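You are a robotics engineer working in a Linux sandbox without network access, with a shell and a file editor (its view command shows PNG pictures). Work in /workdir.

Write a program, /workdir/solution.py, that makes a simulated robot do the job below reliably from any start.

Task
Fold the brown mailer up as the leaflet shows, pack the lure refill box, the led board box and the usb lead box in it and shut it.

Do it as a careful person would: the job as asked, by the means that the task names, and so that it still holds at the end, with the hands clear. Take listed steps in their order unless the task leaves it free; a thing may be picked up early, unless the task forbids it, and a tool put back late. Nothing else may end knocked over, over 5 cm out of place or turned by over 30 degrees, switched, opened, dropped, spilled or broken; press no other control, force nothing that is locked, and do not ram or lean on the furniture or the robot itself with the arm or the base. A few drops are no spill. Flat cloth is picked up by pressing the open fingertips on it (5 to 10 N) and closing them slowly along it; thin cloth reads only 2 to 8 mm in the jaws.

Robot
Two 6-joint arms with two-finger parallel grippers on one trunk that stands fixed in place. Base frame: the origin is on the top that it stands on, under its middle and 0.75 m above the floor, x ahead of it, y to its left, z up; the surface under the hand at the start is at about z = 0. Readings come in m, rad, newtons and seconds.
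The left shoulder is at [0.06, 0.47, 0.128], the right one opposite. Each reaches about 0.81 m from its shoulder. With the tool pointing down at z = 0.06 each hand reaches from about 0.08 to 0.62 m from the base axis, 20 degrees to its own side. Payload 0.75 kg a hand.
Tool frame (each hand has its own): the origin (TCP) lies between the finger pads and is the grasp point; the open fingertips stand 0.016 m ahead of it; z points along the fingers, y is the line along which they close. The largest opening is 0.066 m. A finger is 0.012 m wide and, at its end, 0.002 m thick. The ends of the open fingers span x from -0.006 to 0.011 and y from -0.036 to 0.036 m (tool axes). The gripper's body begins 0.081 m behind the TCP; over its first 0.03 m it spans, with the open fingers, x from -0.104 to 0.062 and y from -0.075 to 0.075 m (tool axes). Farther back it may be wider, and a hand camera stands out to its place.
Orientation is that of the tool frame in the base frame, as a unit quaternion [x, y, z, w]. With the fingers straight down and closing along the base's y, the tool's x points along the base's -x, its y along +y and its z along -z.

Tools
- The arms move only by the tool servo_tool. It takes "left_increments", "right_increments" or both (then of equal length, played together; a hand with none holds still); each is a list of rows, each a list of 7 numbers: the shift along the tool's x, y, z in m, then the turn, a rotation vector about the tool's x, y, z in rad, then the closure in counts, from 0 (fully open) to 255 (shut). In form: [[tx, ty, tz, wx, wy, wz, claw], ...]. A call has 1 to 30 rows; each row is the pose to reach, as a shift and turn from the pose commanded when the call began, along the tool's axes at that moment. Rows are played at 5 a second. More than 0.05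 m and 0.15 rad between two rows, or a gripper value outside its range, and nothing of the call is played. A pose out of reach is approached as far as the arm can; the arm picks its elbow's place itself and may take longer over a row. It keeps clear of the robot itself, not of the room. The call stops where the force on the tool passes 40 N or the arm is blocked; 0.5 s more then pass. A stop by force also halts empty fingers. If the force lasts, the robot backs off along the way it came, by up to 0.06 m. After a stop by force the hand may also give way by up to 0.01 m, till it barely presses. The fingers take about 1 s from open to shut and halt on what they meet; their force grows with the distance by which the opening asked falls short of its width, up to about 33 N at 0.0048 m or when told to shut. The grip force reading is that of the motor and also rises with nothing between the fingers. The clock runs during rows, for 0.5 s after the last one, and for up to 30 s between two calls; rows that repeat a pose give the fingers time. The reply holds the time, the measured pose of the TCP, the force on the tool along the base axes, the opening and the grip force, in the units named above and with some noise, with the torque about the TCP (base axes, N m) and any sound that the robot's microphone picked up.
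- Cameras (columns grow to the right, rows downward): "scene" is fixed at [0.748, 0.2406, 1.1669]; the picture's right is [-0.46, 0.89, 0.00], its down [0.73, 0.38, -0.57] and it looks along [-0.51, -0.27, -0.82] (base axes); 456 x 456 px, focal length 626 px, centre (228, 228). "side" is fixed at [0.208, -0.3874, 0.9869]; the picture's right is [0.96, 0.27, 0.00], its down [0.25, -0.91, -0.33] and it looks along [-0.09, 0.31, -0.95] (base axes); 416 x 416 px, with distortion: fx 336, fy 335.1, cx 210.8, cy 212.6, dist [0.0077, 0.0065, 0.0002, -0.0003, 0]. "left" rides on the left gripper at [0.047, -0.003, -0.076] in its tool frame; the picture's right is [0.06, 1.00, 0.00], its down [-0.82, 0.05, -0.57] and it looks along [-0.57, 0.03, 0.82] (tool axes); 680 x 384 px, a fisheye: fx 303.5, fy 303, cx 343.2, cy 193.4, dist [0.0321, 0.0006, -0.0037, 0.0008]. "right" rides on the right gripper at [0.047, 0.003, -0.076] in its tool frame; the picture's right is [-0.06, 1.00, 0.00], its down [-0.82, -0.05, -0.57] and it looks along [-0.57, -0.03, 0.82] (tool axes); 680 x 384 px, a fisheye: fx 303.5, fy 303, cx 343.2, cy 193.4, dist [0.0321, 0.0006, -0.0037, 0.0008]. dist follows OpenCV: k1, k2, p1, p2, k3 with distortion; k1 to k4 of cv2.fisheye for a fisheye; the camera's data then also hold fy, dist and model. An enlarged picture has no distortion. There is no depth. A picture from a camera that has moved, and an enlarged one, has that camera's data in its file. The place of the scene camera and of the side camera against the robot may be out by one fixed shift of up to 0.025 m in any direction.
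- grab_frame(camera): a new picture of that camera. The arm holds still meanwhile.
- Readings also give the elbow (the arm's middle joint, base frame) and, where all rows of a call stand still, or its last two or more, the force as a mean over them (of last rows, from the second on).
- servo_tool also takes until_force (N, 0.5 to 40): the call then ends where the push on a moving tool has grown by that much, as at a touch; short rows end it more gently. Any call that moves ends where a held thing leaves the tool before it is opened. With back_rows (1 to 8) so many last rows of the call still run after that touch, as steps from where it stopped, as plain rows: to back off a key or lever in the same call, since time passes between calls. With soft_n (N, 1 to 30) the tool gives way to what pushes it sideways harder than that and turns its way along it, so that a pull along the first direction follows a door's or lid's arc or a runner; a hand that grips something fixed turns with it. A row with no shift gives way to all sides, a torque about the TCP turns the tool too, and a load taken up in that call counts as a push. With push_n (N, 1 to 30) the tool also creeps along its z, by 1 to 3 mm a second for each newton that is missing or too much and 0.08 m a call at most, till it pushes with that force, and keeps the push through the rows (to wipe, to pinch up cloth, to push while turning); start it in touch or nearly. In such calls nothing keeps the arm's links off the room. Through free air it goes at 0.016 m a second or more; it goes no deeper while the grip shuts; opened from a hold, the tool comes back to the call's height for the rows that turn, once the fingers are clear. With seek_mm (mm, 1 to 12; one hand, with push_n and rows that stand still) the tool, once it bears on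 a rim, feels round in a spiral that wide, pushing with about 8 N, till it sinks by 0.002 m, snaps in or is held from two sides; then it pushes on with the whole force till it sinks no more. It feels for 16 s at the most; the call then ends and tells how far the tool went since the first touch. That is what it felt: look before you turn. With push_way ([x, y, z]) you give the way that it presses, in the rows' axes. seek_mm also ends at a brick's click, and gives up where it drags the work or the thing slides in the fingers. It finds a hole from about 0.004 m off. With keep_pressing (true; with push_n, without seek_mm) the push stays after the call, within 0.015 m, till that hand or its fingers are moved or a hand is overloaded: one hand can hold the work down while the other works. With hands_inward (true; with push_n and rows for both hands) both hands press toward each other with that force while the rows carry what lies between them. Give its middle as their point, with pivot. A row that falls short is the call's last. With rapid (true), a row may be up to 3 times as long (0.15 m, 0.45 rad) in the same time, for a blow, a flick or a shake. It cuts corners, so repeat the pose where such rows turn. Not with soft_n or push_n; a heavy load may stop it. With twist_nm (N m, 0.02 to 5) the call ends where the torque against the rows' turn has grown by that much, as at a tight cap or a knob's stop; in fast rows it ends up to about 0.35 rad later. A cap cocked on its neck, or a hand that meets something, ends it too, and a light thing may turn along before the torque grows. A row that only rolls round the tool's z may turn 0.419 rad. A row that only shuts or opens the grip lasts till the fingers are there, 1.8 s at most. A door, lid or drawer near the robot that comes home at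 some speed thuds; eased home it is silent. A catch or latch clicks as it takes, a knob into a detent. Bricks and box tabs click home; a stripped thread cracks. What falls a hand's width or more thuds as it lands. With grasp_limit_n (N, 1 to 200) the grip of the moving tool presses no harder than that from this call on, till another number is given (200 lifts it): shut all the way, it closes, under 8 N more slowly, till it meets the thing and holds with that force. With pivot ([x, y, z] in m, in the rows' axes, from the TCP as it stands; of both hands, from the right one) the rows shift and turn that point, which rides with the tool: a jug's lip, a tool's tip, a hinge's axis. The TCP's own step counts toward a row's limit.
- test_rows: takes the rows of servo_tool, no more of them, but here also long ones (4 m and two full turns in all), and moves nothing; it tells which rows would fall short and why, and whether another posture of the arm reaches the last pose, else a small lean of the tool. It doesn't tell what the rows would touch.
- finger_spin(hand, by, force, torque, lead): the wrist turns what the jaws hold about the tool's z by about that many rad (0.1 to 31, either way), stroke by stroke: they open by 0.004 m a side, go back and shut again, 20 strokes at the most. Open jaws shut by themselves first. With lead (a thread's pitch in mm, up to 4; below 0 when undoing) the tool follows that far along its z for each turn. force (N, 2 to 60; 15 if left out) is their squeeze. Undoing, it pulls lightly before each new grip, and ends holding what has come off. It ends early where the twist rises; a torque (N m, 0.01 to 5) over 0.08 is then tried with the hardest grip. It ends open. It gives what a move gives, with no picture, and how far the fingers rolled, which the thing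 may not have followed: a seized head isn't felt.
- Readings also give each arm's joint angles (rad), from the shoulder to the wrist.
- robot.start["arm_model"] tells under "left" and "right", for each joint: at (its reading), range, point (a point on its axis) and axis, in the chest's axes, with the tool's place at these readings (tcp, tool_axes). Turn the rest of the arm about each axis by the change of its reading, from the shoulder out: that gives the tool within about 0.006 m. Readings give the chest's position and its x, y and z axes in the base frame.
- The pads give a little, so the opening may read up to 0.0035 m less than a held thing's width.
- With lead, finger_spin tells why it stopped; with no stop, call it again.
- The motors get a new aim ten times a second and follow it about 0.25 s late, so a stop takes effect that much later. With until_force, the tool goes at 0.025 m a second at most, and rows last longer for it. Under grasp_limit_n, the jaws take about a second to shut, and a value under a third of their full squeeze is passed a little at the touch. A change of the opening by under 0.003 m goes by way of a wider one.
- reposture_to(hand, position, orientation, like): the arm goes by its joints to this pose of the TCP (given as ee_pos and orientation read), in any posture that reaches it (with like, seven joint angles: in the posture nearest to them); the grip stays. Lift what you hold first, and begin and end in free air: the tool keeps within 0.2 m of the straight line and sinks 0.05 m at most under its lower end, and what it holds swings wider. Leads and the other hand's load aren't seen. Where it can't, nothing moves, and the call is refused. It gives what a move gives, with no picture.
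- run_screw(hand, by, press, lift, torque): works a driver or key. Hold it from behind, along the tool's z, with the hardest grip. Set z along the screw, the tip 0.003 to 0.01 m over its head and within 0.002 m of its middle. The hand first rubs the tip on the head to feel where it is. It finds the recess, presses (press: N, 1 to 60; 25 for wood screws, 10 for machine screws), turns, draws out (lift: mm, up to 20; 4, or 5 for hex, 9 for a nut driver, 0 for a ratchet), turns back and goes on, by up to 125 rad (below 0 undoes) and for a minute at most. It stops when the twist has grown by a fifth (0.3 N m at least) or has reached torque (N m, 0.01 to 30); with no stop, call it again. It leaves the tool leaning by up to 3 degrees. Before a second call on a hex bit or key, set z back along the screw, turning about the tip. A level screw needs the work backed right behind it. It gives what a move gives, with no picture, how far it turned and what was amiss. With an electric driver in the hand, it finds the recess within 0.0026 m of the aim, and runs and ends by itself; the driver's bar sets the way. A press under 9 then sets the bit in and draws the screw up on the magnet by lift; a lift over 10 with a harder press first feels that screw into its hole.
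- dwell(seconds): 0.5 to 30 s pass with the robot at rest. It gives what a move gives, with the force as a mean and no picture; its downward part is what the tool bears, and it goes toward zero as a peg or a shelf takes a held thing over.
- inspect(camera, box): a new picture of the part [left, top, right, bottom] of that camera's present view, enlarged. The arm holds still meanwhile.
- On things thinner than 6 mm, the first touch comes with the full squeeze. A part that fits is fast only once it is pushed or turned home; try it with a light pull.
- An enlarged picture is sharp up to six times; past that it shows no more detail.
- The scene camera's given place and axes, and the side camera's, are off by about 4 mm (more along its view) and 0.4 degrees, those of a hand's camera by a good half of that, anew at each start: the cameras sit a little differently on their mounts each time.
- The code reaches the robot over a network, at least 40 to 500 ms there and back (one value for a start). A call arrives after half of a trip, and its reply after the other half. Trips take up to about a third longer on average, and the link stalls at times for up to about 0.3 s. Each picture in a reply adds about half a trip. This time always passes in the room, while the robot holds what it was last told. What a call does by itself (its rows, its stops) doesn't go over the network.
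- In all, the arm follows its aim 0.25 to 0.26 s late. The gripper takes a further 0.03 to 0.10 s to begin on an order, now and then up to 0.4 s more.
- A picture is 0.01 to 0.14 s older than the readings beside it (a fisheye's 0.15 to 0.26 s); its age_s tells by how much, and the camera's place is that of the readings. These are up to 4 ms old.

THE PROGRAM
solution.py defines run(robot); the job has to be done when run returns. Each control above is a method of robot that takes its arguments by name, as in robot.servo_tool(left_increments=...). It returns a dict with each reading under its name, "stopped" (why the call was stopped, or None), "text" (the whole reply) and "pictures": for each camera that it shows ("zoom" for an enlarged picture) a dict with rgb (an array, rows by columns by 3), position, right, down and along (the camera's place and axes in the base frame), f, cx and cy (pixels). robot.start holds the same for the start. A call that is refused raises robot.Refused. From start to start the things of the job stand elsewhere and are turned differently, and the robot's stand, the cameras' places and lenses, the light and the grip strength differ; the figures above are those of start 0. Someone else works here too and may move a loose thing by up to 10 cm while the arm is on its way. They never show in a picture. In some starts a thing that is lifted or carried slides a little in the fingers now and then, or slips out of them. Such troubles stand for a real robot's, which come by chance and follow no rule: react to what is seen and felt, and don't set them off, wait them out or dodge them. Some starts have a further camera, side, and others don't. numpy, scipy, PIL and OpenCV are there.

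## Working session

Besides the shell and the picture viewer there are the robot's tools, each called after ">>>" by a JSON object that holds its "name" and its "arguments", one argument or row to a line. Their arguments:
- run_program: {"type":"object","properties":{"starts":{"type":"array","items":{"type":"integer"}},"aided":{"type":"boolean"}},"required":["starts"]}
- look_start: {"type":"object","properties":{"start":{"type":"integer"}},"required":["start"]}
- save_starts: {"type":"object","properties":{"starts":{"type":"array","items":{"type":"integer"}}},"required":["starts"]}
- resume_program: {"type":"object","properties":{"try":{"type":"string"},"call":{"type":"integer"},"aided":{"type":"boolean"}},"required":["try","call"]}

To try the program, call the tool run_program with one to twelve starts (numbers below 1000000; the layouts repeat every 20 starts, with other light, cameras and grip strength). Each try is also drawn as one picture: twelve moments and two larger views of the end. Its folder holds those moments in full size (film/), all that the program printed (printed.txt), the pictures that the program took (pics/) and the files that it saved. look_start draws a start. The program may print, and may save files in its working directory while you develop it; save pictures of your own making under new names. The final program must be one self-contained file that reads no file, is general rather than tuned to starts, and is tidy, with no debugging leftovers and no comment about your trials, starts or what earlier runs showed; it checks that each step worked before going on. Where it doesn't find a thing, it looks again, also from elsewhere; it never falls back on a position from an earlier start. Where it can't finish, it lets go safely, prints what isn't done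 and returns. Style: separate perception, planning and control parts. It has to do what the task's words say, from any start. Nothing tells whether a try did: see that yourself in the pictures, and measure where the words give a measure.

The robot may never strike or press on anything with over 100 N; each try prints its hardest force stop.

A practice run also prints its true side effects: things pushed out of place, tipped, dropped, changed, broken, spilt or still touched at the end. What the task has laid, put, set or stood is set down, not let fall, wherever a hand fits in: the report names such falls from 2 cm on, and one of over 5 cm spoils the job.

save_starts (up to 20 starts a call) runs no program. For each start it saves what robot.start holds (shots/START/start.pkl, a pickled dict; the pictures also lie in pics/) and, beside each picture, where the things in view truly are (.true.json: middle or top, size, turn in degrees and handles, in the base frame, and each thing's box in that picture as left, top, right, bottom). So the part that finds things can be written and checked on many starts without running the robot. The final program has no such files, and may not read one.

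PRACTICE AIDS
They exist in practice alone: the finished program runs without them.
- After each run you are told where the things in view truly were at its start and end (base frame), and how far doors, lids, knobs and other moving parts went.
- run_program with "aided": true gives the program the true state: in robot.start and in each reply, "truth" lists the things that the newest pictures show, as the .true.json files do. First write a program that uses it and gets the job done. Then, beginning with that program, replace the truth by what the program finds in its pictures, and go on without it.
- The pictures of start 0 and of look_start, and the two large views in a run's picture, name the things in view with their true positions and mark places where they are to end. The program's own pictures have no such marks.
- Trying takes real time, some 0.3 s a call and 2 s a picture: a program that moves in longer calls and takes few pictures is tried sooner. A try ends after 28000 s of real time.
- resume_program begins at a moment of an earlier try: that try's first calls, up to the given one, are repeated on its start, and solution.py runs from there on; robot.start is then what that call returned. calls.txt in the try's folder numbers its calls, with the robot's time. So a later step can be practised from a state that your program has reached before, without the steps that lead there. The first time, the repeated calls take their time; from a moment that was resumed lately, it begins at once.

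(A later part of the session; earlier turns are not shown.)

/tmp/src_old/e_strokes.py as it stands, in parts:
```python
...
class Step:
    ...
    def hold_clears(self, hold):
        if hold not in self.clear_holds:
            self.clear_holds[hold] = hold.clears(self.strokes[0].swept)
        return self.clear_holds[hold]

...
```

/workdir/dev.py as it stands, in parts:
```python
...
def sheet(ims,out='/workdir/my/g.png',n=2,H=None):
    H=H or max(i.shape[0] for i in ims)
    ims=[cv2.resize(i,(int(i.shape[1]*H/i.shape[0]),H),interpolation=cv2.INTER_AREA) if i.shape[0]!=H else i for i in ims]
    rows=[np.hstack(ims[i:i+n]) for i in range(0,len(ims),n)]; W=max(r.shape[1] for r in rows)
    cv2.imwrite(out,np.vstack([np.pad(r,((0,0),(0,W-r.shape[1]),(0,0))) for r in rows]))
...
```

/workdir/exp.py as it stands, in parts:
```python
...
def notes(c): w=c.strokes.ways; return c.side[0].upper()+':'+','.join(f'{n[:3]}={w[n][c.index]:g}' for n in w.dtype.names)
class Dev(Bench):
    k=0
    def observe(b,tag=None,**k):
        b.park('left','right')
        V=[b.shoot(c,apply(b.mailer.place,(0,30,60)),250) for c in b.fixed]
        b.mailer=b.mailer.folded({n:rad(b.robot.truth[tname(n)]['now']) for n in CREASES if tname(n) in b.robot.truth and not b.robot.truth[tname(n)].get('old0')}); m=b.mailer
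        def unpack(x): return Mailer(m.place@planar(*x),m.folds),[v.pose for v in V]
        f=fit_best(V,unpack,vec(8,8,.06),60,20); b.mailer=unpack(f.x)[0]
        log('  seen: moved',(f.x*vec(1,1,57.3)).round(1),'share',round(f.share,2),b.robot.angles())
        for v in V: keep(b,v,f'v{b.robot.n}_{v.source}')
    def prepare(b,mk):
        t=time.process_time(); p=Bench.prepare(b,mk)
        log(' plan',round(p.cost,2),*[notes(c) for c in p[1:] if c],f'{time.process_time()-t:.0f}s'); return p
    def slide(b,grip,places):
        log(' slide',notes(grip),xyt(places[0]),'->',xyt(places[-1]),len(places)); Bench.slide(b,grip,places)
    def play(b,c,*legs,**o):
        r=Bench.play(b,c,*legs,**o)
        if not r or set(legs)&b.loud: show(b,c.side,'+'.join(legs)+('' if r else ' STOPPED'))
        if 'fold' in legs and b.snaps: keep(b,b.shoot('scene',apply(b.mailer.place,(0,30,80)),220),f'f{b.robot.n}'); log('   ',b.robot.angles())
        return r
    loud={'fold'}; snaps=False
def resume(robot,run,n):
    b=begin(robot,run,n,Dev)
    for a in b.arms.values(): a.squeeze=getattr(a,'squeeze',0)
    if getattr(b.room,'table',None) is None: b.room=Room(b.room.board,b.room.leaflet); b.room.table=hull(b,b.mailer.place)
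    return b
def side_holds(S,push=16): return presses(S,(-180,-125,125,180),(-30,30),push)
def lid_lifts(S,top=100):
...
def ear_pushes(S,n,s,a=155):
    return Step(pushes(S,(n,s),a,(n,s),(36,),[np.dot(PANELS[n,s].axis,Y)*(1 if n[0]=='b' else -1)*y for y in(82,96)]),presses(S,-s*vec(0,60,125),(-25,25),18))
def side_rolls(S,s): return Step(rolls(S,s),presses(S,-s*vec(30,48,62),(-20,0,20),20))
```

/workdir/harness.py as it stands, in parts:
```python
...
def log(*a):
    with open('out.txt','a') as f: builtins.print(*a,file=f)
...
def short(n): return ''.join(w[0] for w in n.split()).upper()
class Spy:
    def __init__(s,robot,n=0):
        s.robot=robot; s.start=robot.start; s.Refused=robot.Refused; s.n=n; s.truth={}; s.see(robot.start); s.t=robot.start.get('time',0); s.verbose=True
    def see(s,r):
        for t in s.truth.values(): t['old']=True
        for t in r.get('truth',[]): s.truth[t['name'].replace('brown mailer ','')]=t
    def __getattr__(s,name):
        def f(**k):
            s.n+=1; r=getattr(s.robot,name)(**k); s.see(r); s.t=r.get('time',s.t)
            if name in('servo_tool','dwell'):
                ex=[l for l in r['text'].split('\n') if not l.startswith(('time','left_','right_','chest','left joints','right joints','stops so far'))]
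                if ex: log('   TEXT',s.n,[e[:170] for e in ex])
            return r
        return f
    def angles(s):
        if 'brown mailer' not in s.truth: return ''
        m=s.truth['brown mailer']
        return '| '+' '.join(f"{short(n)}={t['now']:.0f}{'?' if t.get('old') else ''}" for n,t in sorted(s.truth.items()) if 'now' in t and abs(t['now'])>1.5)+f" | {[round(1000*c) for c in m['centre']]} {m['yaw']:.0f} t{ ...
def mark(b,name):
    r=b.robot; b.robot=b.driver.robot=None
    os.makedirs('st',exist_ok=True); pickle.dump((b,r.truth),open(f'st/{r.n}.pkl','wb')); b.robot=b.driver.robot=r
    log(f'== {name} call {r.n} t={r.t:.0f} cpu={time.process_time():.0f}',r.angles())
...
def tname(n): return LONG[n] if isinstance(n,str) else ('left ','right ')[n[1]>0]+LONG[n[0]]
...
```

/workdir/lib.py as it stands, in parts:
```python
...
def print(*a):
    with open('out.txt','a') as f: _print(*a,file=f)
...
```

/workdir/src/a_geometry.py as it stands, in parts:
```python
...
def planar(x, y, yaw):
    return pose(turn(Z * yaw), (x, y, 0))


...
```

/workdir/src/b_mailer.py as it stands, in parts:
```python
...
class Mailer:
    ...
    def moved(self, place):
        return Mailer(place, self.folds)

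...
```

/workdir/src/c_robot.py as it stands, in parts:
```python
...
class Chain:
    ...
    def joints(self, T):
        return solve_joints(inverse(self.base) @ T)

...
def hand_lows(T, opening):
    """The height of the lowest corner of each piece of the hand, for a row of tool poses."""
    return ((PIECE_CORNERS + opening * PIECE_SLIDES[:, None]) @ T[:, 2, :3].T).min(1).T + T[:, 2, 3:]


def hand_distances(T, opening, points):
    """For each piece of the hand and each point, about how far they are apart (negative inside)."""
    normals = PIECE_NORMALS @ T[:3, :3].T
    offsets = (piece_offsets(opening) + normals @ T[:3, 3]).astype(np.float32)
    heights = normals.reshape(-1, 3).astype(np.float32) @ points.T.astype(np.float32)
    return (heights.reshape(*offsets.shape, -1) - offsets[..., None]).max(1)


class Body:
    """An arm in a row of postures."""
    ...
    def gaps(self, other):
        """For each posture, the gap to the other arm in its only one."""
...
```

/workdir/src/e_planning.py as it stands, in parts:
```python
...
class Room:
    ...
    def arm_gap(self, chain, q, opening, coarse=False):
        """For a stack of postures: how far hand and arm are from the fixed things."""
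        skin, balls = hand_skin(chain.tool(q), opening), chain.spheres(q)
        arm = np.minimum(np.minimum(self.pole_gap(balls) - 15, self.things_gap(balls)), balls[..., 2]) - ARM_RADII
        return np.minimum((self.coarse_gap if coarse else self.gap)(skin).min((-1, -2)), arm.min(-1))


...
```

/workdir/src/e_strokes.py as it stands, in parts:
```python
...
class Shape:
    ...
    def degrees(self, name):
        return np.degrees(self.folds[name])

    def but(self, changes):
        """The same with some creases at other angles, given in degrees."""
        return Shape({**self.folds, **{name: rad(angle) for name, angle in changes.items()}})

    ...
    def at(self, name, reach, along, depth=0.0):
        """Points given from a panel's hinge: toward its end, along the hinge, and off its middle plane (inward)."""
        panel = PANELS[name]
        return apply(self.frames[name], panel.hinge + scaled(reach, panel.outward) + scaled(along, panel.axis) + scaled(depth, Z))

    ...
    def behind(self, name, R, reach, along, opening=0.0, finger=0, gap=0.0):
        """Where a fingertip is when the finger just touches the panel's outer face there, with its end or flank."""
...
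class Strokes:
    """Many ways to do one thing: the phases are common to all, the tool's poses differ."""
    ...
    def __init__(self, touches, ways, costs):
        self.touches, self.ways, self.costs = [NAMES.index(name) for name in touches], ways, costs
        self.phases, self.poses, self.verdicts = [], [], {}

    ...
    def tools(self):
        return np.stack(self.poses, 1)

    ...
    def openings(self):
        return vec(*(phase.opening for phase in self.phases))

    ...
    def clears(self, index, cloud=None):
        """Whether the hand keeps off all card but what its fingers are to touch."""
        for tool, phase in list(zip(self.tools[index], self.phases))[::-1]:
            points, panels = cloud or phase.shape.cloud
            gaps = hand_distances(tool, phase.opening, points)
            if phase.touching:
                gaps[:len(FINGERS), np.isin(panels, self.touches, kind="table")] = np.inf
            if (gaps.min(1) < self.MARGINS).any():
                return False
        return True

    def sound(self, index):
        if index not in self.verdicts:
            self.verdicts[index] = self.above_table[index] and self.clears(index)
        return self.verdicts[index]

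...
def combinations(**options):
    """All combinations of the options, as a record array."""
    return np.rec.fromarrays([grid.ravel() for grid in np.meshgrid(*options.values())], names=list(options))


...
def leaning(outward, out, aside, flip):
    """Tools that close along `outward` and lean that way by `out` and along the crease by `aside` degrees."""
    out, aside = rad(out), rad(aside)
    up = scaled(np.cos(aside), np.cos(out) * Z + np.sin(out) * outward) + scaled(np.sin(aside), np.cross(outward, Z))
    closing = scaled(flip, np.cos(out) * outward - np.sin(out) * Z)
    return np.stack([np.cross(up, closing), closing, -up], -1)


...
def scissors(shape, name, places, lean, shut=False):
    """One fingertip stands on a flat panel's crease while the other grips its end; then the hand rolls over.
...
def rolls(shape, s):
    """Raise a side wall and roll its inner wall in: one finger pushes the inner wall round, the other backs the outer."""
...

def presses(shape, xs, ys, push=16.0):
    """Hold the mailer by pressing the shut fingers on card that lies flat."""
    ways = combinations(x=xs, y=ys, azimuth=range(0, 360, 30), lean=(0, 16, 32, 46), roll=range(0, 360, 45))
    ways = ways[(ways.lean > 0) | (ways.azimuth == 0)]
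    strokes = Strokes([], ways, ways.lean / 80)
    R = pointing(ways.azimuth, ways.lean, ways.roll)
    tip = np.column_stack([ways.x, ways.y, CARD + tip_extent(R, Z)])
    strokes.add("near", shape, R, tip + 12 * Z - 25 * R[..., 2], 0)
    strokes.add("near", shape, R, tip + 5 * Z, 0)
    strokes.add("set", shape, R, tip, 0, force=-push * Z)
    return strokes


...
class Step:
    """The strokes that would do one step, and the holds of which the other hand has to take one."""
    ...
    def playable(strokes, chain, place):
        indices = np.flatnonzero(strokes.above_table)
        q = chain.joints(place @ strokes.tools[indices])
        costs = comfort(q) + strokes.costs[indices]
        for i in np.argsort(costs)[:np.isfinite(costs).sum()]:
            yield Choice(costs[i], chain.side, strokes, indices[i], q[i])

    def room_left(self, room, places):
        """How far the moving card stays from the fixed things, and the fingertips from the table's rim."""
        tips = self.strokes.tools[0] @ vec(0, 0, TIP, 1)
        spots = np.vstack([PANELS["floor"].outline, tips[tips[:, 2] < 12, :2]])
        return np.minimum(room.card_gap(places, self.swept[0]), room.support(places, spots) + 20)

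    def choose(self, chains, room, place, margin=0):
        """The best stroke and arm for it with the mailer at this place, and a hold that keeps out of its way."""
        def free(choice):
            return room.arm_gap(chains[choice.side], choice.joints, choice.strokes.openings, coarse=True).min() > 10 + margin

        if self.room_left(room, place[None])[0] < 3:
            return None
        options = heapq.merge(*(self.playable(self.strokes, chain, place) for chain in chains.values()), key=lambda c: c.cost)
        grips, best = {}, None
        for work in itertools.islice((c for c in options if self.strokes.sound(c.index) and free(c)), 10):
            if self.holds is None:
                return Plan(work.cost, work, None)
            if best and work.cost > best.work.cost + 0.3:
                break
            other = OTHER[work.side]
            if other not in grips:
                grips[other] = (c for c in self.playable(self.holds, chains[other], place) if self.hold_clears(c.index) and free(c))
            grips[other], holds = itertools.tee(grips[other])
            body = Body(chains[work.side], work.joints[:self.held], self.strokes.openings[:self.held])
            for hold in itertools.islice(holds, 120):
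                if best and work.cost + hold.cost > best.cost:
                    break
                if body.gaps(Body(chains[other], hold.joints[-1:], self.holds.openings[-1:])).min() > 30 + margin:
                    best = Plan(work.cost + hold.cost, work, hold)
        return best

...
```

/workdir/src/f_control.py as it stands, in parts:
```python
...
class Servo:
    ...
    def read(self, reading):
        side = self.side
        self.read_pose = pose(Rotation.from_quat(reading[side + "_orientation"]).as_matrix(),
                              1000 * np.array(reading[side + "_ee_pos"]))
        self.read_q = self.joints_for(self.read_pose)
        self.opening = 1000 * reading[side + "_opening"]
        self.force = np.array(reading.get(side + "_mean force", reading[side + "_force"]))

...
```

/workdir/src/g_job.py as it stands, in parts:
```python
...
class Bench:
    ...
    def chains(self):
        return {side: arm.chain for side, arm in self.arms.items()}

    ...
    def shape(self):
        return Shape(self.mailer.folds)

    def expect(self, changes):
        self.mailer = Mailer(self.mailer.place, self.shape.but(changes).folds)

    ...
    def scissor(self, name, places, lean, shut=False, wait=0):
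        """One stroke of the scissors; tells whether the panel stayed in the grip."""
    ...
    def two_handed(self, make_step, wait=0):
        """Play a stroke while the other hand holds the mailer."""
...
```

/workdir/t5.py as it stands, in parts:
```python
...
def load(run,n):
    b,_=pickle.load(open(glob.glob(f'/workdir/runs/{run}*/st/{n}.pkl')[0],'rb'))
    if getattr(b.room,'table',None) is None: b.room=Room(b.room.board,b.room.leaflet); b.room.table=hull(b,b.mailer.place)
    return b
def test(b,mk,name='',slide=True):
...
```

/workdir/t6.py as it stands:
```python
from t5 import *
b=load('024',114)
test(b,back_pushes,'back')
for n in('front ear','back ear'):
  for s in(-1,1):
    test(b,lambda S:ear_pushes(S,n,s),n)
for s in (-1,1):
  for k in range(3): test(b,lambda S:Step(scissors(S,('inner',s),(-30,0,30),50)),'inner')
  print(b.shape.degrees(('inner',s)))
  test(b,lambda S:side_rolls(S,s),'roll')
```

```bash
cd /workdir; cat > ed.py <<'E'
def sub(p,a,b,n=1):
    s=open(p).read(); assert a in s,(p,a); open(p,'w').write(s.replace(a,b) if n==0 else s.replace(a,b,n))
def between(p,a,b,new):
    s=open(p).read(); i=s.index(a); j=s.index(b,i) if b else len(s); open(p,'w').write(s[:i]+new+s[j:])
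E
python3 - <<'E'
from ed import *
p='src/e_strokes.py'
sub(p,'np.isin(panels, self.touches, kind="table")','self.touches[panels]')
sub(p,'[NAMES.index(name) for name in touches], ways','np.array([name in touches for name in NAMES]), ways')
E
timeout 500 python3 t6.py 2>&1 | tail -50
```

```text
back 864 sound 0.04 here 0.56 2.0 2.6s
    R:azi=72,lea=72,rol=90,fol=0,rea=40,alo=55 L:x=-180,y=30,azi=150,lea=16,rol=0
front ear 440 sound 0.45 here 1.11 0.2 1.2s
    L:azi=288,lea=12,rol=0,fol=0,rea=36,alo=-96 R:x=125,y=25,azi=270,lea=16,rol=45
front ear 432 sound 0.43 here None 0.2 1.6s
  slide L:alo=40,asi=0,fli=-1 11 [215.5  70.5 -19.8] 0.45 10.0 16.3s
    R:azi=312,lea=44,rol=0,fol=0.4,rea=36,alo=96 L:x=-60,y=-25,azi=0,lea=0,rol=270
back ear 496 sound 0.02 here None 0.2 0.6s
  slide L:alo=-40,asi=0,fli=1 14 [275.5  50.5 110.2] 0.76 9.8 12.1s
    R:azi=168,lea=58,rol=90,fol=0.4,rea=36,alo=96 L:x=125,y=-25,azi=0,lea=0,rol=270
back ear 512 sound 0.00 here None 0.3 0.4s
  slide L:alo=-40,asi=0,fli=1 7 [255.5  50.5  50.2] 0.58 6.5 7.7s
    L:azi=24,lea=58,rol=90,fol=0.4,rea=36,alo=-96 R:x=-60,y=-25,azi=0,lea=0,rol=270
inner 30 sound 0.00 here None 0.0 0.1s
  no slide 66205
inner 30 sound 0.00 here None 0.0 0.1s
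  no slide 61031
inner 30 sound 0.00 here None 0.0 0.1s
  no slide 63991
46.339528
roll 42 sound 0.07 here None 0.1 0.1s
  no slide 65757
inner 30 sound 0.00 here None 0.0 0.1s
  no slide 92393
inner 30 sound 0.00 here None 0.0 0.0s
  no slide 86466
inner 30 sound 0.00 here None 0.0 0.0s
  no slide 90680
46.10119999999999
roll 42 sound 0.10 here None 0.1 1.3s
  no slide 93614
```

```bash
cd /workdir; cat > t6.py <<'E'
from t5 import *
for n in (114,74):
  b=load('024',n)
  for s in (-1,1):
    for k in range(2): test(b,lambda S:Step(scissors(S,('inner',s),(-30,0,30),50)),'inner',False)
b.expect({'back':80,**{(n,s):85 for n in('front ear','back ear') for s in(-1,1)}})
st=side_rolls(b.shape,1).strokes
from collections import Counter
def why(st):
  C=Counter()
  for i in range(len(st.ways)):
    for k,(T,ph) in enumerate(zip(st.tools[i],st.phases)):
        pts,pan=ph.shape.cloud; g=hand_distances(T,ph.opening,pts)
        if ph.touching: g[:4,st.touches[pan]]=np.inf
        lo=hand_lows(T[None],ph.opening)[0]
        if lo[4:].min()<8: C[k,ph.leg,'table']+=1
        for j in range(8):
            if g[j].min()<st.MARGINS[j]: C[k,ph.leg,j,str(NAMES[pan[g[j].argmin()]])]+=1
  for k,v in sorted(C.items(),key=str): print(k,v,end='; ')
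  print()
why(st); print(st.openings)
E
timeout 500 python3 t6.py 2>&1 | tail -50
```

```text
inner 30 sound 0.20 here 0.88 0.0 0.0s
    L:alo=30,asi=-16,fli=1
inner 30 sound 0.03 here 2.09 0.0 0.1s
    L:alo=-30,asi=16,fli=-1
inner 30 sound 0.20 here 0.78 0.0 0.1s
    R:alo=-30,asi=16,fli=-1
inner 30 sound 0.03 here None 0.0 0.2s
inner 30 sound 0.60 here None 0.0 0.0s
inner 30 sound 0.50 here 0.14 0.0 0.0s
    L:alo=0,asi=0,fli=1
inner 30 sound 0.60 here 0.21 0.0 0.0s
    R:alo=0,asi=0,fli=-1
inner 30 sound 0.50 here 0.25 0.0 0.0s
    R:alo=0,asi=0,fli=-1
(0, 'near', 'table') 22; (1, 'near', 'table') 42; (10, 'finish', 0, "('back ear', 1)") 4; (10, 'finish', 0, "('front ear', 1)") 7; (10, 'finish', 0, "('wing', 1)") 1; (10, 'finish', 0, 'back') 1; (10, 'finish', 0, 'front') 1; (10, 'finish', 0, 'lid') 1; (10, 'finish', 1, "('back ear', 1)") 1; (10, 'finish', 1, "('front ear', 1)") 2; (10, 'finish', 1, "('wing', 1)") 3; (10, 'finish', 1, 'front') 1; (10, 'finish', 1, 'lid') 3; (10, 'finish', 2, "('back ear', 1)") 4; (10, 'finish', 2, "('front ear', 1)") 7; (10, 'finish', 2, "('wing', 1)") 1; (10, 'finish', 2, 'back') 1; (10, 'finish', 2, 'front') 1; (10, 'finish', 2, 'lid') 1; (10, 'finish', 3, "('back ear', 1)") 1; (10, 'finish', 3, "('front ear', 1)") 2; (10, 'finish', 3, "('wing', 1)") 3; (10, 'finish', 3, 'front') 1; (10, 'finish', 3, 'lid') 3; (10, 'finish', 4, "('wing', 1)") 6; (10, 'finish', 4, 'lid') 5; (10, 'finish', 5, "('wing', 1)") 4; (10, 'finish', 5, 'lid') 1; (10, 'finish', 5, 'tuck') 9; (10, 'finish', 6, "('wing', 1)") 4; (10, 'finish', 6, 'front') 2; (10, 'finish', 6, 'lid') 5; (10, 'finish', 7, "('wing', 1)") 5; (10, 'finish', 7, 'lid') 6; (10, 'finish', 7, 'tuck') 1; (11, 'finish', 0, "('back ear', 1)") 8; (11, 'finish', 0, "('front ear', 1)") 13; (11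, 'finish', 0, 'back') 2; (11, 'finish', 0, 'front') 2; (11, 'finish', 1, "('back ear', 1)") 1; (11, 'finish', 1, "('front ear', 1)") 1; (11, 'finish', 1, "('wing', 1)") 3; (11, 'finish', 1, 'front') 2; (11, 'finish', 1, 'lid') 3; (11, 'finish', 2, "('back ear', 1)") 8; (11, 'finish', 2, "('front ear', 1)") 13; (11, 'finish', 2, 'back') 2; (11, 'finish', 2, 'front') 1; (11, 'finish', 3, "('back ear', 1)") 1; (11, 'finish', 3, "('front ear', 1)") 1; (11, 'finish', 3, "('wing', 1)") 3; (11, 'finish', 3, 'front') 1; (11, 'finish', 3, 'lid') 3; (11, 'finish', 4, "('wing', 1)") 11; (11, 'finish', 4, 'lid') 1; (11, 'finish', 5, "('wing', 1)") 4; (11, 'finish', 5, 'lid') 2; (11, 'finish', 5, 'tuck') 8; (11, 'finish', 6, "('wing', 1)") 6; (11, 'finish', 6, 'front') 3; (11, 'finish', 6, 'lid') 3; (11, 'finish', 7, "('wing', 1)") 9; (11, 'finish', 7, 'lid') 3; (12, 'open', 0, 'back') 2; (12, 'open', 0, 'front') 2; (12, 'open', 1, "('wing', 1)") 3; (12, 'open', 1, 'front') 2; (12, 'open', 1, 'lid') 3; (12, 'open', 2, 'back') 2; (12, 'open', 2, 'front') 1; (12, 'open', 3, "('wing', 1)") 3; (12, 'open', 3, 'front') 1; (12, 'open', 3, 'lid') 3; (12, 'open', 4, "('wing', 1)") 11; (12, 'open', 4, 'lid') 1; (12, 'open', 5, "('wing', 1)") 4; (12, 'open', 5, 'lid') 2; (12, 'open', 5, 'tuck') 8; (12, 'open', 6, "('wing', 1)") 6; (12, 'open', 6, 'front') 3; (12, 'open', 6, 'lid') 3; (12, 'open', 7, "('wing', 1)") 9; (12, 'open', 7, 'lid') 3; (13, 'leave', 0, "('wing', 1)") 1; (13, 'leave', 0, 'lid') 1; (13, 'leave', 1, "('wing', 1)") 3; (13, 'leave', 1, 'lid') 1; (13, 'leave', 2, "('wing', 1)") 1; (13, 'leave', 2, 'lid') 1; (13, 'leave', 3, "('wing', 1)") 1; (13, 'leave', 3, 'lid') 2; (13, 'leave', 4, 'tuck') 10; (13, 'leave', 5, 'tuck') 10; (13, 'leave', 6, "('wing', 1)") 5; (13, 'leave', 6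, 'lid') 3; (13, 'leave', 6, 'tuck') 2; (13, 'leave', 7, "('wing', 1)") 1; (13, 'leave', 7, 'lid') 1; (13, 'leave', 7, 'tuck') 10; (4, 'fold', 0, "('wing', 1)") 1; (4, 'fold', 1, "('wing', 1)") 1; (4, 'fold', 2, "('wing', 1)") 1; (4, 'fold', 3, "('wing', 1)") 1; (4, 'fold', 6, "('wing', 1)") 2; (5, 'fold', 0, "('wing', 1)") 1; (5, 'fold', 1, "('wing', 1)") 1; (5, 'fold', 2, "('wing', 1)") 1; (5, 'fold', 3, "('wing', 1)") 2; (5, 'fold', 4, "('wing', 1)") 6; (5, 'fold', 6, "('wing', 1)") 9; (5, 'fold', 7, "('wing', 1)") 3; (6, 'fold', 0, "('back ear', 1)") 3; (6, 'fold', 0, "('front ear', 1)") 7; (6, 'fold', 0, "('wing', 1)") 1; (6, 'fold', 0, 'lid') 1; (6, 'fold', 1, "('wing', 1)") 4; (6, 'fold', 2, "('back ear', 1)") 3; (6, 'fold', 2, "('front ear', 1)") 7; (6, 'fold', 2, "('wing', 1)") 1; (6, 'fold', 2, 'lid') 1; (6, 'fold', 3, "('wing', 1)") 5; (6, 'fold', 4, "('wing', 1)") 8; (6, 'fold', 5, "('wing', 1)") 2; (6, 'fold', 6, "('wing', 1)") 8; (6, 'fold', 7, "('wing', 1)") 7; (7, 'fold', 0, "('back ear', 1)") 3; (7, 'fold', 0, "('front ear', 1)") 7; (7, 'fold', 0, "('wing', 1)") 2; (7, 'fold', 0, 'lid') 1; (7, 'fold', 1, "('wing', 1)") 4; (7, 'fold', 1, 'lid') 1; (7, 'fold', 2, "('back ear', 1)") 3; (7, 'fold', 2, "('front ear', 1)") 7; (7, 'fold', 2, "('wing', 1)") 2; (7, 'fold', 2, 'lid') 1; (7, 'fold', 3, "('wing', 1)") 3; (7, 'fold', 3, 'lid') 3; (7, 'fold', 4, "('wing', 1)") 8; (7, 'fold', 4, 'lid') 1; (7, 'fold', 4, 'tuck') 1; (7, 'fold', 5, "('wing', 1)") 2; (7, 'fold', 5, 'lid') 2; (7, 'fold', 6, "('wing', 1)") 9; (7, 'fold', 7, "('wing', 1)") 6; (8, 'fold', 0, "('back ear', 1)") 4; (8, 'fold', 0, "('front ear', 1)") 7; (8, 'fold', 0, "('wing', 1)") 2; (8, 'fold', 0, 'lid') 1; (8, 'fold', 1, "('wing', 1)") 3; (8, 'fold', 1, 'lid') 3; (8, 'fold', 2, "('back ear',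 1)") 4; (8, 'fold', 2, "('front ear', 1)") 7; (8, 'fold', 2, "('wing', 1)") 2; (8, 'fold', 2, 'lid') 2; (8, 'fold', 3, "('wing', 1)") 3; (8, 'fold', 3, 'lid') 3; (8, 'fold', 4, "('wing', 1)") 8; (8, 'fold', 4, 'lid') 2; (8, 'fold', 5, "('wing', 1)") 2; (8, 'fold', 5, 'lid') 2; (8, 'fold', 5, 'tuck') 8; (8, 'fold', 6, "('wing', 1)") 8; (8, 'fold', 6, 'front') 1; (8, 'fold', 6, 'lid') 1; (8, 'fold', 7, "('wing', 1)") 7; (8, 'fold', 7, 'lid') 3; (9, 'finish', 0, "('back ear', 1)") 4; (9, 'finish', 0, "('front ear', 1)") 5; (9, 'finish', 0, "('wing', 1)") 2; (9, 'finish', 0, 'front') 1; (9, 'finish', 0, 'lid') 2; (9, 'finish', 1, "('wing', 1)") 3; (9, 'finish', 1, 'lid') 3; (9, 'finish', 2, "('back ear', 1)") 4; (9, 'finish', 2, "('front ear', 1)") 5; (9, 'finish', 2, "('wing', 1)") 2; (9, 'finish', 2, 'lid') 2; (9, 'finish', 3, "('wing', 1)") 3; (9, 'finish', 3, 'lid') 3; (9, 'finish', 4, "('wing', 1)") 8; (9, 'finish', 4, 'lid') 3; (9, 'finish', 5, 'lid') 3; (9, 'finish', 5, 'tuck') 11; (9, 'finish', 6, "('wing', 1)") 8; (9, 'finish', 6, 'front') 1; (9, 'finish', 6, 'lid') 1; (9, 'finish', 7, "('wing', 1)") 6; (9, 'finish', 7, 'lid') 3; (9, 'finish', 7, 'tuck') 3; 
[ 0.    0.    0.   10.   35.   60.   48.97 50.18 43.75 36.23 31.75 10.   30.   30.  ]
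```

```bash
cd /workdir; python3 - <<'E'
from ed import *
p='src/e_strokes.py'
between(p,'def rolls(','def presses(','''def rolls(shape, s):
    """Raise a side wall and roll its inner wall in: one finger pushes the inner wall round, the other backs the outer."""
    outer, top, inner, ears = ("outer", s), ("top", s), ("inner", s), [("front ear", s), ("back ear", s)]
    start, bent = shape.degrees(outer), shape.degrees(top) + shape.degrees(inner)
    ways = combinations(along=(-24, -12, 0, 12, 24), aside=(-30, -20, -10, 0, 10, 20, 30), flip=(-1, 1))
    strokes = Strokes([outer, top, inner, *ears], ways, np.abs(ways.aside) / 50 + np.abs(ways.along) / 100)

    def add(leg, raised, rolled, lean, reach, opening=None, gap=0.0, back=0.0):
        share = np.interp(rolled, (bent, 180), (shape.degrees(top) / max(bent, 1), 0.5))
        now = shape.but({outer: raised, top: share * rolled, inner: (1 - share) * rolled, **dict.fromkeys(ears * (raised > 80), 90)})
        R = leaning(s * X, lean, ways.aside, ways.flip)
        tip = now.behind(inner, R, reach, ways.along, gap=gap)
        if opening is None:
            opening = min((OUTER_X + 2.5 - np.median(s * tip[:, 0])) / np.cos(rad(lean)), OPEN)
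        strokes.add(leg, now, R, tip - back * R[..., 2], opening, -ways.flip, touching=not gap)
        return now, R

    first = np.interp(start + bent, (35, 70), (49, 38))
    add("near", start, bent, 50, first, 0, gap=7, back=30)
    add("near", start, bent, 50, first, 0, gap=7)
    for raised, give, opening in zip(np.linspace(start, 90, 6)[1:], (12, 18, 20, 20, 22), (0, 0, 15, 40, 60)):
        add("fold", raised, bent + give, 48 - raised / 12, 37, opening)
    for rolled, lean in zip(np.linspace(min(bent + 44, 110), 125, 3), (32, 24, 16)):
        add("fold", 90, rolled, lean, 40)
    add("finish", 90, 145, 6, 42)
    done, R = add("finish", 90, 165, 0, 44)
    done = done.but({top: 90, inner: 90})
    middle = done.at(outer, 21, ways.along, (TOP_X - INNER_X) / -2)
    strokes.add("finish", done, R, middle, 10, squeeze=10)
    strokes.add("open", done, R, middle, 30)
    strokes.add("leave", done, R, middle + 60 * Z, 30)
    return strokes


''')
E
cat >> t5.py <<'E'
from collections import Counter
def why(st,n=6):
  C=Counter()
  for i in range(0,len(st.ways),1+len(st.ways)//150):
    for k,(T,ph) in enumerate(zip(st.tools[i],st.phases)):
        pts,pan=ph.shape.cloud; g=hand_distances(T,ph.opening,pts)
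        if ph.touching: g[:4,st.touches[pan]]=np.inf
        lo=hand_lows(T[None],ph.opening)[0]
        if lo[4:].min()<8 or lo.min()<-1.5: C[f'{k}{ph.leg} table']+=1
        for x in {f"{k}{ph.leg} {'ffffPPcm'[j]} {NAMES[pan[g[j].argmin()]]}" for j in range(8) if g[j].min()<st.MARGINS[j]}: C[x]+=1
  print('  why',C.most_common(n))
def sounds(st,n=12):
  I=[i for i in np.argsort(st.costs) if st.sound(i)]; print('  sound',len(I),'of',len(st.ways),st.ways.dtype.names,[tuple(float(v) for v in st.ways[i]) for i in I[:n]])
E
cat > t6.py <<'E'
from t5 import *
b=load('024',74)
for s in (-1,1):
    for k in range(2): test(b,lambda S:Step(scissors(S,('inner',s),(-30,0,30),50)),'inner')
b.expect({'back':80,'tuck':17,**{(n,s):85 for n in('front ear','back ear') for s in(-1,1)}})
st=side_rolls(b.shape,1).strokes
why(st); sounds(st); print(st.openings)
for s in(-1,1): test(b,lambda S:side_rolls(S,s),'roll')
E
timeout 500 python3 t6.py 2>&1 | tail -50
```

```text
inner 30 sound 0.60 here None 0.0 0.0s
  slide L:alo=40,asi=0,fli=-1 3 [ 204.7    3.1 -129.4] 0.0 6.6 7.3s
    L:alo=0,asi=0,fli=1
inner 30 sound 0.50 here 0.0 0.0 0.0s
    L:alo=0,asi=0,fli=1
inner 30 sound 0.60 here 0.13 0.0 0.0s
    R:alo=0,asi=0,fli=-1
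inner 30 sound 0.50 here 0.21 0.0 0.0s
    R:alo=-30,asi=0,fli=-1
Traceback (most recent call last):
  File "/workdir/t6.py", line 6, in <module>
    st=side_rolls(b.shape,1).strokes
       ~~~~~~~~~~^^^^^^^^^^^
  File "/workdir/exp.py", line 42, in side_rolls
    def side_rolls(S,s): return Step(rolls(S,s),presses(S,-s*vec(30,48,62),(-20,0,20),20))
                                     ~~~~~^^^^^
  File "/workdir/src/e_strokes.py", line 247, in rolls
    add("near", start, bent, 50, first, 0, gap=7, back=30)
    ~~~^^^^^^^^^^^^^^^^^^^^^^^^^^^^^^^^^^^^^^^^^^^^^^^^^^^
  File "/workdir/src/e_strokes.py", line 238, in add
    now = shape.but({outer: raised, top: share * rolled, inner: (1 - share) * rolled, **dict.fromkeys(ears * (raised > 80), 90)})
                                                                                                      ~~~~~^~~~~~~~~~~~~~~
TypeError: can't multiply sequence by non-int of type 'numpy.bool'
```

```bash
cd /workdir; sed -i 's/dict.fromkeys(ears \* (raised > 80), 90)/dict.fromkeys(ears if raised > 80 else (), 90)/' src/e_strokes.py; sed -i 's/for k in range(2): test.*/b.expect({("inner",s):36})/' t6.py; timeout 500 python3 t6.py 2>&1 | tail -50
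```

```text
  why [('10finish P tuck', 24), ('11finish P tuck', 21), ('1near table', 20), ('14leave P tuck', 19), ('12finish P tuck', 18), ('13open P tuck', 18)]
  sound 16 of 70 ('along', 'aside', 'flip') [(0.0, 0.0, 1.0), (12.0, 0.0, 1.0), (0.0, 10.0, 1.0), (24.0, 0.0, 1.0), (12.0, -10.0, 1.0), (-12.0, 10.0, 1.0), (12.0, 10.0, 1.0), (0.0, 20.0, -1.0), (0.0, 20.0, 1.0), (24.0, -10.0, 1.0), (24.0, 10.0, -1.0), (24.0, 10.0, 1.0)]
[ 0.    0.    0.    0.   15.   40.   60.   50.2  49.5  43.77 35.96 31.23 10.   30.   30.  ]
roll 70 sound 0.23 here 1.63 0.1 0.7s
    L:alo=-24,asi=-10,fli=1 R:x=48,y=0,azi=330,lea=16,rol=270
roll 70 sound 0.23 here None 0.1 0.1s
  no slide 92272
```

```bash
cd /workdir; cat >> t5.py <<'E'
def diag(b,st):
  P=b.mailer.place; print('  room',st.room_left(b.room,P[None]))
  for side,c in b.chains.items():
    W=[w for w in st.playable(st.strokes,c,P) if st.strokes.sound(w.index)]; Wf=[w for w in W if b.room.arm_gap(c,w.joints,w.strokes.openings,True).min()>10]
    print('  ',side,'work',len(W),len(Wf),[(round(w.cost,2),notes(w)) for w in Wf[:1]],end=' ')
    if st.holds is not None:
      o=b.chains[OTHER[side]]; H=[h for h in st.playable(st.holds,o,P) if st.hold_clears(h.index)]; print('holds',len(H),end=' ')
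      if Wf and H:
        body=Body(c,Wf[0].joints[:st.held],st.strokes.openings[:st.held]); g=[body.gaps(Body(o,h.joints[-1:],st.holds.openings[-1:])) for h in H]; i=np.argmax([x.min() for x in g]); print('best',notes(H[i]),g[i].round(0),end='')
    print()
E
cat > t6.py <<'E'
from t5 import *
b=load('024',74)
b.expect({'back':80,'tuck':17,**{(n,s):85 for n in('front ear','back ear') for s in(-1,1)},('inner',1):36,('outer',-1):90,('top',-1):90,('inner',-1):90})
st=side_rolls(b.shape,1)
for P in((205,0,-129),(260,0,-90),(300,0,-110)):
  b.mailer=b.mailer.moved(planar(P[0],P[1],rad(P[2]))); diag(b,st)
E
timeout 500 python3 t6.py 2>&1 | tail -50
```

```text
  room [40.96]
   left work 0 0 [] holds 13 
   right work 5 4 [(np.float64(2.29), 'R:alo=0,asi=0,fli=1')] holds 12 best L:x=-48,y=-20,azi=0,lea=0,rol=180 [271. 253. 130.  99.  85.  66.  40.  36.  35.  28.]
  room [49.47]
   left work 0 0 [] holds 13 
   right work 1 0 [] holds 11 
  room [53.2]
   left work 0 0 [] holds 10 
   right work 0 0 [] holds 15 
```

```bash
cd /workdir; python3 - <<'E'
from ed import *
p='src/e_strokes.py'
sub(p,'''    for rolled, lean in zip(np.linspace(min(bent + 44, 110), 125, 3), (32, 24, 16)):
        add("fold", 90, rolled, lean, 40)
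''','''    add("fold", 90, min(bent + 44, 95), 33, 39)
    add("fold", 90, 104, 26, 40)
    add("finish", 90, 125, 16, 40)
''')
sub(p,'def presses(shape, xs, ys, push=16.0):','def presses(shape, xs, ys, push=16.0, leans=(0, 16, 32, 46)):')
sub(p,'lean=(0, 16, 32, 46), roll','lean=leans, roll')
sub(p,'.min() > 30 + margin:','.min() > 26 + margin:')
sub('exp.py','-s*vec(30,48,62),(-20,0,20),20)','-s*vec(38,48,56),(-22,-8,8,22),20,(0,8,16,26))')
sub('exp.py',"if 'fold' in legs and b.snaps","if {'fold','finish'}&set(legs) and b.snaps")
sub('exp.py',"loud={'fold'}","loud={'fold','finish'}")
sub('exp.py',"def side_holds(S,push=16): return presses(S,(-180,-125,125,180),(-30,30),push)","def side_holds(S,push=16): return presses(S,(-135,-110,110,135),(-30,30),push)")
sub('exp.py',"-s*vec(0,60,125),(-25,25),18","-s*vec(0,60,120),(-25,25),18")
sub('harness.py',"if ex: log(","if self_heard(r): log('   HEARD',s.n,self_heard(r))\n                if ex: log(")
sub('harness.py',"class Spy:","def self_heard(r): return {k:v for k,v in r.items() if 'sound' in k or 'hear' in k or 'micro' in k}\nclass Spy:")
E
cat > t6.py <<'E'
from t5 import *
b=load('024',74)
b.expect({'tuck':31,('inner',1):36,('inner',-1):36})
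test(b,lid_lifts,'lid'); test(b,back_pushes,'back')
for n in('front ear','back ear'):
  for s in(-1,1):
    test(b,lambda S:ear_pushes(S,n,s),n)
for s in(-1,1): test(b,lambda S:side_rolls(S,s),'roll')
E
timeout 500 python3 t6.py 2>&1 | tail -50
```

```text
lid 42 sound 0.71 here None 0.1 0.2s
  slide L:alo=40,asi=0,fli=-1 11 [224.7 143.1 -39.4] 0.31 6.6 9.8s
    L:alo=-40,asi=0,fli=1 R:x=135,y=-30,azi=300,lea=16,rol=45
back 960 sound 0.13 here 0.94 1.1 2.1s
    L:azi=96,lea=72,rol=90,fol=0,rea=12,alo=55 R:x=135,y=-30,azi=330,lea=46,rol=135
front ear 440 sound 0.42 here 0.95 0.2 0.5s
    L:azi=240,lea=28,rol=180,fol=0.4,rea=36,alo=-96 R:x=120,y=-25,azi=300,lea=16,rol=45
front ear 448 sound 0.46 here 0.8 0.2 0.5s
    R:azi=336,lea=28,rol=90,fol=0,rea=36,alo=96 L:x=-120,y=-25,azi=0,lea=0,rol=270
back ear 496 sound 0.00 here None 0.2 0.3s
  slide L:alo=40,asi=0,fli=1 17 [284.7  23.1 120.6] 0.73 6.0 7.3s
    R:azi=168,lea=44,rol=90,fol=0.4,rea=36,alo=96 L:x=120,y=-25,azi=0,lea=0,rol=270
back ear 512 sound 0.00 here None 0.2 0.4s
  slide L:alo=-40,asi=0,fli=1 7 [324.7 103.1  60.6] 0.58 5.7 6.8s
    L:azi=24,lea=58,rol=90,fol=0.4,rea=36,alo=-96 R:x=-120,y=-25,azi=0,lea=0,rol=270
roll 70 sound 0.20 here 1.63 0.1 0.3s
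    R:alo=-12,asi=-20,fli=-1 L:x=48,y=-22,azi=0,lea=0,rol=0
roll 70 sound 0.20 here 0.19 0.1 0.2s
    L:alo=0,asi=0,fli=1 R:x=-48,y=-22,azi=180,lea=8,rol=90
```

```bash
cd /workdir; python3 - <<'E'
from ed import *
sub('harness.py',"s.truth[t['name'].replace('brown mailer ','')]=t","s.truth[t['name'].replace('brown mailer ','')]=dict(t,n=s.n)")
sub('harness.py',"""{'?' if t.get('old') else ''}""","""{'?' if t.get('n',0)<s.n-1 else ''}""")
sub('exp.py',"and not b.robot.truth[tname(n)].get('old0')","and b.robot.truth[tname(n)].get('n',0)>b.robot.n-3")
E
cat > solution.py <<'E'
import sys; sys.path.insert(0,'/workdir')
from exp import *
def run(robot):
    b=resume(robot,'024',74); b.loud={'finish'}
    for s in(-1,1):
        b.scissor(('inner',s),(-30,0,30),50); b.scissor(('inner',s),(-30,0,30),50); b.observe()
    b.scissor('tuck',(-40,0,40),50); b.scissor('tuck',(-40,0,40),50)
    b.observe(); mark(b,'tuck'); b.loud={'fold','finish'}
    b.two_handed(lid_lifts); b.observe()
    b.two_handed(back_pushes,wait=10)
    b.observe(); mark(b,'back'); b.snaps=True
    for n in('front ear','back ear'):
        for s in(-1,1):
            b.two_handed(lambda S:ear_pushes(S,n,s),wait=3); b.observe()
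    mark(b,'ears')
    for s in(-1,1):
        b.two_handed(lambda S:side_rolls(S,s)); b.observe(); mark(b,'roll')
E
```

```text
(no output)
```

>>> {"name": "resume_program", "arguments": {
  "try": "024_start8",
  "call": 74,
  "aided": true
}}

```text
start 8: the program crashed; ended at 464 s after 53 calls; force stops 0; side effects: none; picture: runs/025_start8/film.png
truly, at the start (base frame, m): brown mailer middle [0.206, -0.016, 0.002], turned -109.0 degrees; lure refill box middle [0.133, -0.321, 0.02], turned -94.0 degrees; brown mailer inside top [0.21, -0.018, 0.003], turned -109.0 degrees; led board box middle [0.221, -0.322, 0.02], turned -91.0 degrees; usb lead box middle [0.309, -0.322, 0.021], turned -87.0 degrees; spares board middle [0.221, -0.322, 0.006], turned -91.0 degrees; brown mailer right lid wing middle [0.338, -0.172, 0.002], turned to 0.0 degrees (shut 90.0, open 0.0); brown mailer right back ear middle [0.251, -0.153, 0.002], turned to 0.0 degrees (shut 90.0, open 0.0); brown mailer right inner wall middle [0.143, -0.2, 0.002], turned to 0.0 degrees (shut 90.0, open 0.0); brown mailer left inner wall middle [0.269, 0.167, 0.002], turned to 0.0 degrees (shut 90.0, open 0.0); brown mailer right wall top middle [0.154, -0.168, 0.002], turned to 0.0 degrees (shut 90.0, open 0.0); brown mailer right outer wall middle [0.166, -0.135, 0.002], turned to -0.0 degrees (shut 90.0, open 0.0); brown mailer left wall top middle [0.258, 0.135, 0.002], turned to 0.0 degrees (shut 90.0, open 0.0); brown mailer lid middle [0.371, -0.073, 0.002], turned to -0.0 degrees (shut 90.0, open 0.0); brown mailer tuck flap middle [0.449, -0.099, 0.002], turned to -0.0 degrees (shut 90.0, open 0.0); brown mailer back wall middle [0.29, -0.045, 0.002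], turned to -0.0 degrees (shut 90.0, open 0.0)
truly, at the end (base frame, m): brown mailer middle [0.199, 0.02, 0.002], turned -129.0 degrees; lure refill box middle [0.133, -0.321, 0.02], turned -94.0 degrees; brown mailer inside top [0.202, 0.018, 0.003], turned -129.0 degrees; led board box middle [0.221, -0.322, 0.02], turned -91.0 degrees; usb lead box middle [0.309, -0.322, 0.021], turned -87.0 degrees; spares board middle [0.221, -0.322, 0.006], turned -91.0 degrees; brown mailer right lid wing middle [0.269, -0.171, 0.002], turned to 0.1 degrees (shut 90.0, open 0.0); brown mailer left front ear middle [0.221, 0.15, 0.031], turned to 0.0 degrees (shut 90.0, open 0.0); brown mailer left inner wall middle [0.317, 0.167, 0.02], turned to 35.3 degrees (shut 90.0, open 0.0); brown mailer left wall top middle [0.299, 0.145, 0.002], turned to 0.7 degrees (shut 90.0, open 0.0)
truly, parts that move: brown mailer right lid wing turns from 90 (shut) to 0 (open) degrees: 0 at the start, 0 to 0.1 on the way, 0.1 at the end; brown mailer right back ear turns from 90 (shut) to 0 (open) degrees: 0 at the start, 0 to 0.1 on the way, 0.1 at the end; brown mailer right inner wall turns from 90 (shut) to 0 (open) degrees: 0 at the start, 0 to 67 on the way, 32.1 at the end; brown mailer left inner wall turns from 90 (shut) to 0 (open) degrees: 0 at the start, 0 to 73.9 on the way, 35.3 at the end; brown mailer right wall top turns from 90 (shut) to 0 (open) degrees: 0 at the start, -1.2 to 0.3 on the way, 0 at the end; brown mailer right outer wall turns from 90 (shut) to 0 (open) degrees: -0 at the start, -0.2 to 0.1 on the way, 0 at the end; brown mailer left wall top turns from 90 (shut) to 0 (open) degrees: 0 at the start, -0.7 to 1 on the way, 0.7 at the end; brown mailer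 lid turns from 90 (shut) to 0 (open) degrees: -0 at the start, -0 to -0 on the way, -0 at the end
Traceback (most recent call last):
  File "solution.py", line 9, in run
    b.two_handed(lid_lifts); b.observe()
    ~~~~~~~~~~~~^^^^^^^^^^^
  File "/workdir/src/g_job.py", line 169, in two_handed
    _, work, hold = self.prepare(make_step)
                    ~~~~~~~~~~~~^^^^^^^^^^^
  File "/workdir/exp.py", line 19, in prepare
    t=time.process_time(); p=Bench.prepare(b,mk)
                             ~~~~~~~~~~~~~^^^^^^
  File "/workdir/src/g_job.py", line 119, in prepare
    raise Trouble("the arms cannot get at the mailer for the next step")
dev.Trouble: the arms cannot get at the mailer for the next step
```

```bash
cd /workdir; ./o 4 400 'f[0-9]*'
```

```text
/workdir/runs/025_start8
 slide L:alo=40,asi=0,fli=-1 [ 204.7  -16.9 -109.4] -> [ 204.7    3.1 -129.4] 3
  seen: moved [ 1.7 -2.3 -0.1] share 0.93 | FW=75? | [205, 9, 2] -129 t0
 plan 0.0 L:alo=0,asi=0,fli=1 9s
 plan 0.0 L:alo=0,asi=0,fli=1 0s
  seen: moved [-1.7 -2.3  0.2] share 0.93 | FW=75? LIW=36 | [205, 12, 2] -129 t0
 plan 0.13 R:alo=0,asi=0,fli=-1 0s
 plan 0.21 R:alo=-30,asi=0,fli=-1 0s
  seen: moved [-2.3 -2.   0.8] share 0.92 | FW=75? LIW=35 RIW=32? | [205, 15, 2] -128 t0
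 plan 0.0 R:alo=0,asi=0,fli=-1 0s
 plan 0.0 R:alo=0,asi=0,fli=-1 0s
  seen: moved [-0.4 -7.5 -0.4] share 0.89 | FW=75? LIW=35 RIW=32? TF=3? | [199, 20, 2] -129 t0
== tuck call 127 t=463 cpu=26 | FW=75? LIW=35 RIW=32? TF=3? | [199, 20, 2] -129 t0
    _, work, hold = self.prepare(make_step)
                    ~~~~~~~~~~~~^^^^^^^^^^^
  File "/workdir/exp.py", line 19, in prepare
    t=time.process_time(); p=Bench.prepare(b,mk)
                             ~~~~~~~~~~~~~^^^^^^
  File "/workdir/src/g_job.py", line 119, in prepare
    raise Trouble("the arms cannot get at the mailer for the next step")
dev.Trouble: the arms cannot get at the mailer for the next stepTraceback (most recent call last):
  File "<stdin>", line 6, in <module>
  File "/workdir/lib.py", line 115, in sheet
    W=max(r.shape[1] for r in rows)
ValueError: max() iterable argument is empty
```

```bash
cd /workdir; tail -22 runs/025_start8/calls.txt | cut -c1-200; ls runs/025_start8/film runs/025_start8/pics | head -40; head -c 600 runs/025_start8/printed.txt
```

```text
106 409.5 s servo_tool
107 411.4 s servo_tool
108 414.5 s servo_tool
109 418.8 s servo_tool
110 423.3 s servo_tool
111 423.7 s inspect
112 424.3 s inspect
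113 432.1 s servo_tool
114 433.8 s servo_tool
115 435.4 s servo_tool
116 437.1 s servo_tool
117 440.6 s servo_tool
118 444.3 s servo_tool
119 446.0 s servo_tool
120 447.6 s servo_tool
121 449.3 s servo_tool
122 450.9 s servo_tool
123 453.9 s servo_tool
124 457.6 s servo_tool
125 462.7 s servo_tool
126 463.1 s inspect
127 463.7 s inspect
runs/025_start8/film:
00_224s.png
01_249s.png
02_264s.png
03_279s.png
04_304s.png
05_329s.png
06_371s.png
07_392s.png
08_415s.png
09_437s.png
10_463s.png
11_464s.png

runs/025_start8/pics:
103_zoom.json
103_zoom.png
111_zoom.json
111_zoom.png
112_zoom.json
112_zoom.png
128_zoom.json
128_zoom.png
129_zoom.json
129_zoom.png
145_zoom.json
145_zoom.png
146_zoom.json
146_zoom.png
162_zoom.json
162_zoom.png
163_zoom.json
163_zoom.png
Traceback (most recent call last):
  File "solution.py", line 9, in run
    b.two_handed(lid_lifts); b.observe()
    ~~~~~~~~~~~~^^^^^^^^^^^
  File "/workdir/src/g_job.py", line 169, in two_handed
    _, work, hold = self.prepare(make_step)
                    ~~~~~~~~~~~~^^^^^^^^^^^
  File "/workdir/exp.py", line 19, in prepare
    t=time.process_time(); p=Bench.prepare(b,mk)
   
```

```bash
cd /workdir; python3 -c "
from dev import *
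d='runs/025_start8/'
sheet([cv2.imread(d+f) for f in('v112_scene.png','film/09_437s.png','v127_scene.png')],n=3,H=560)"
```

```text
(no output)
```

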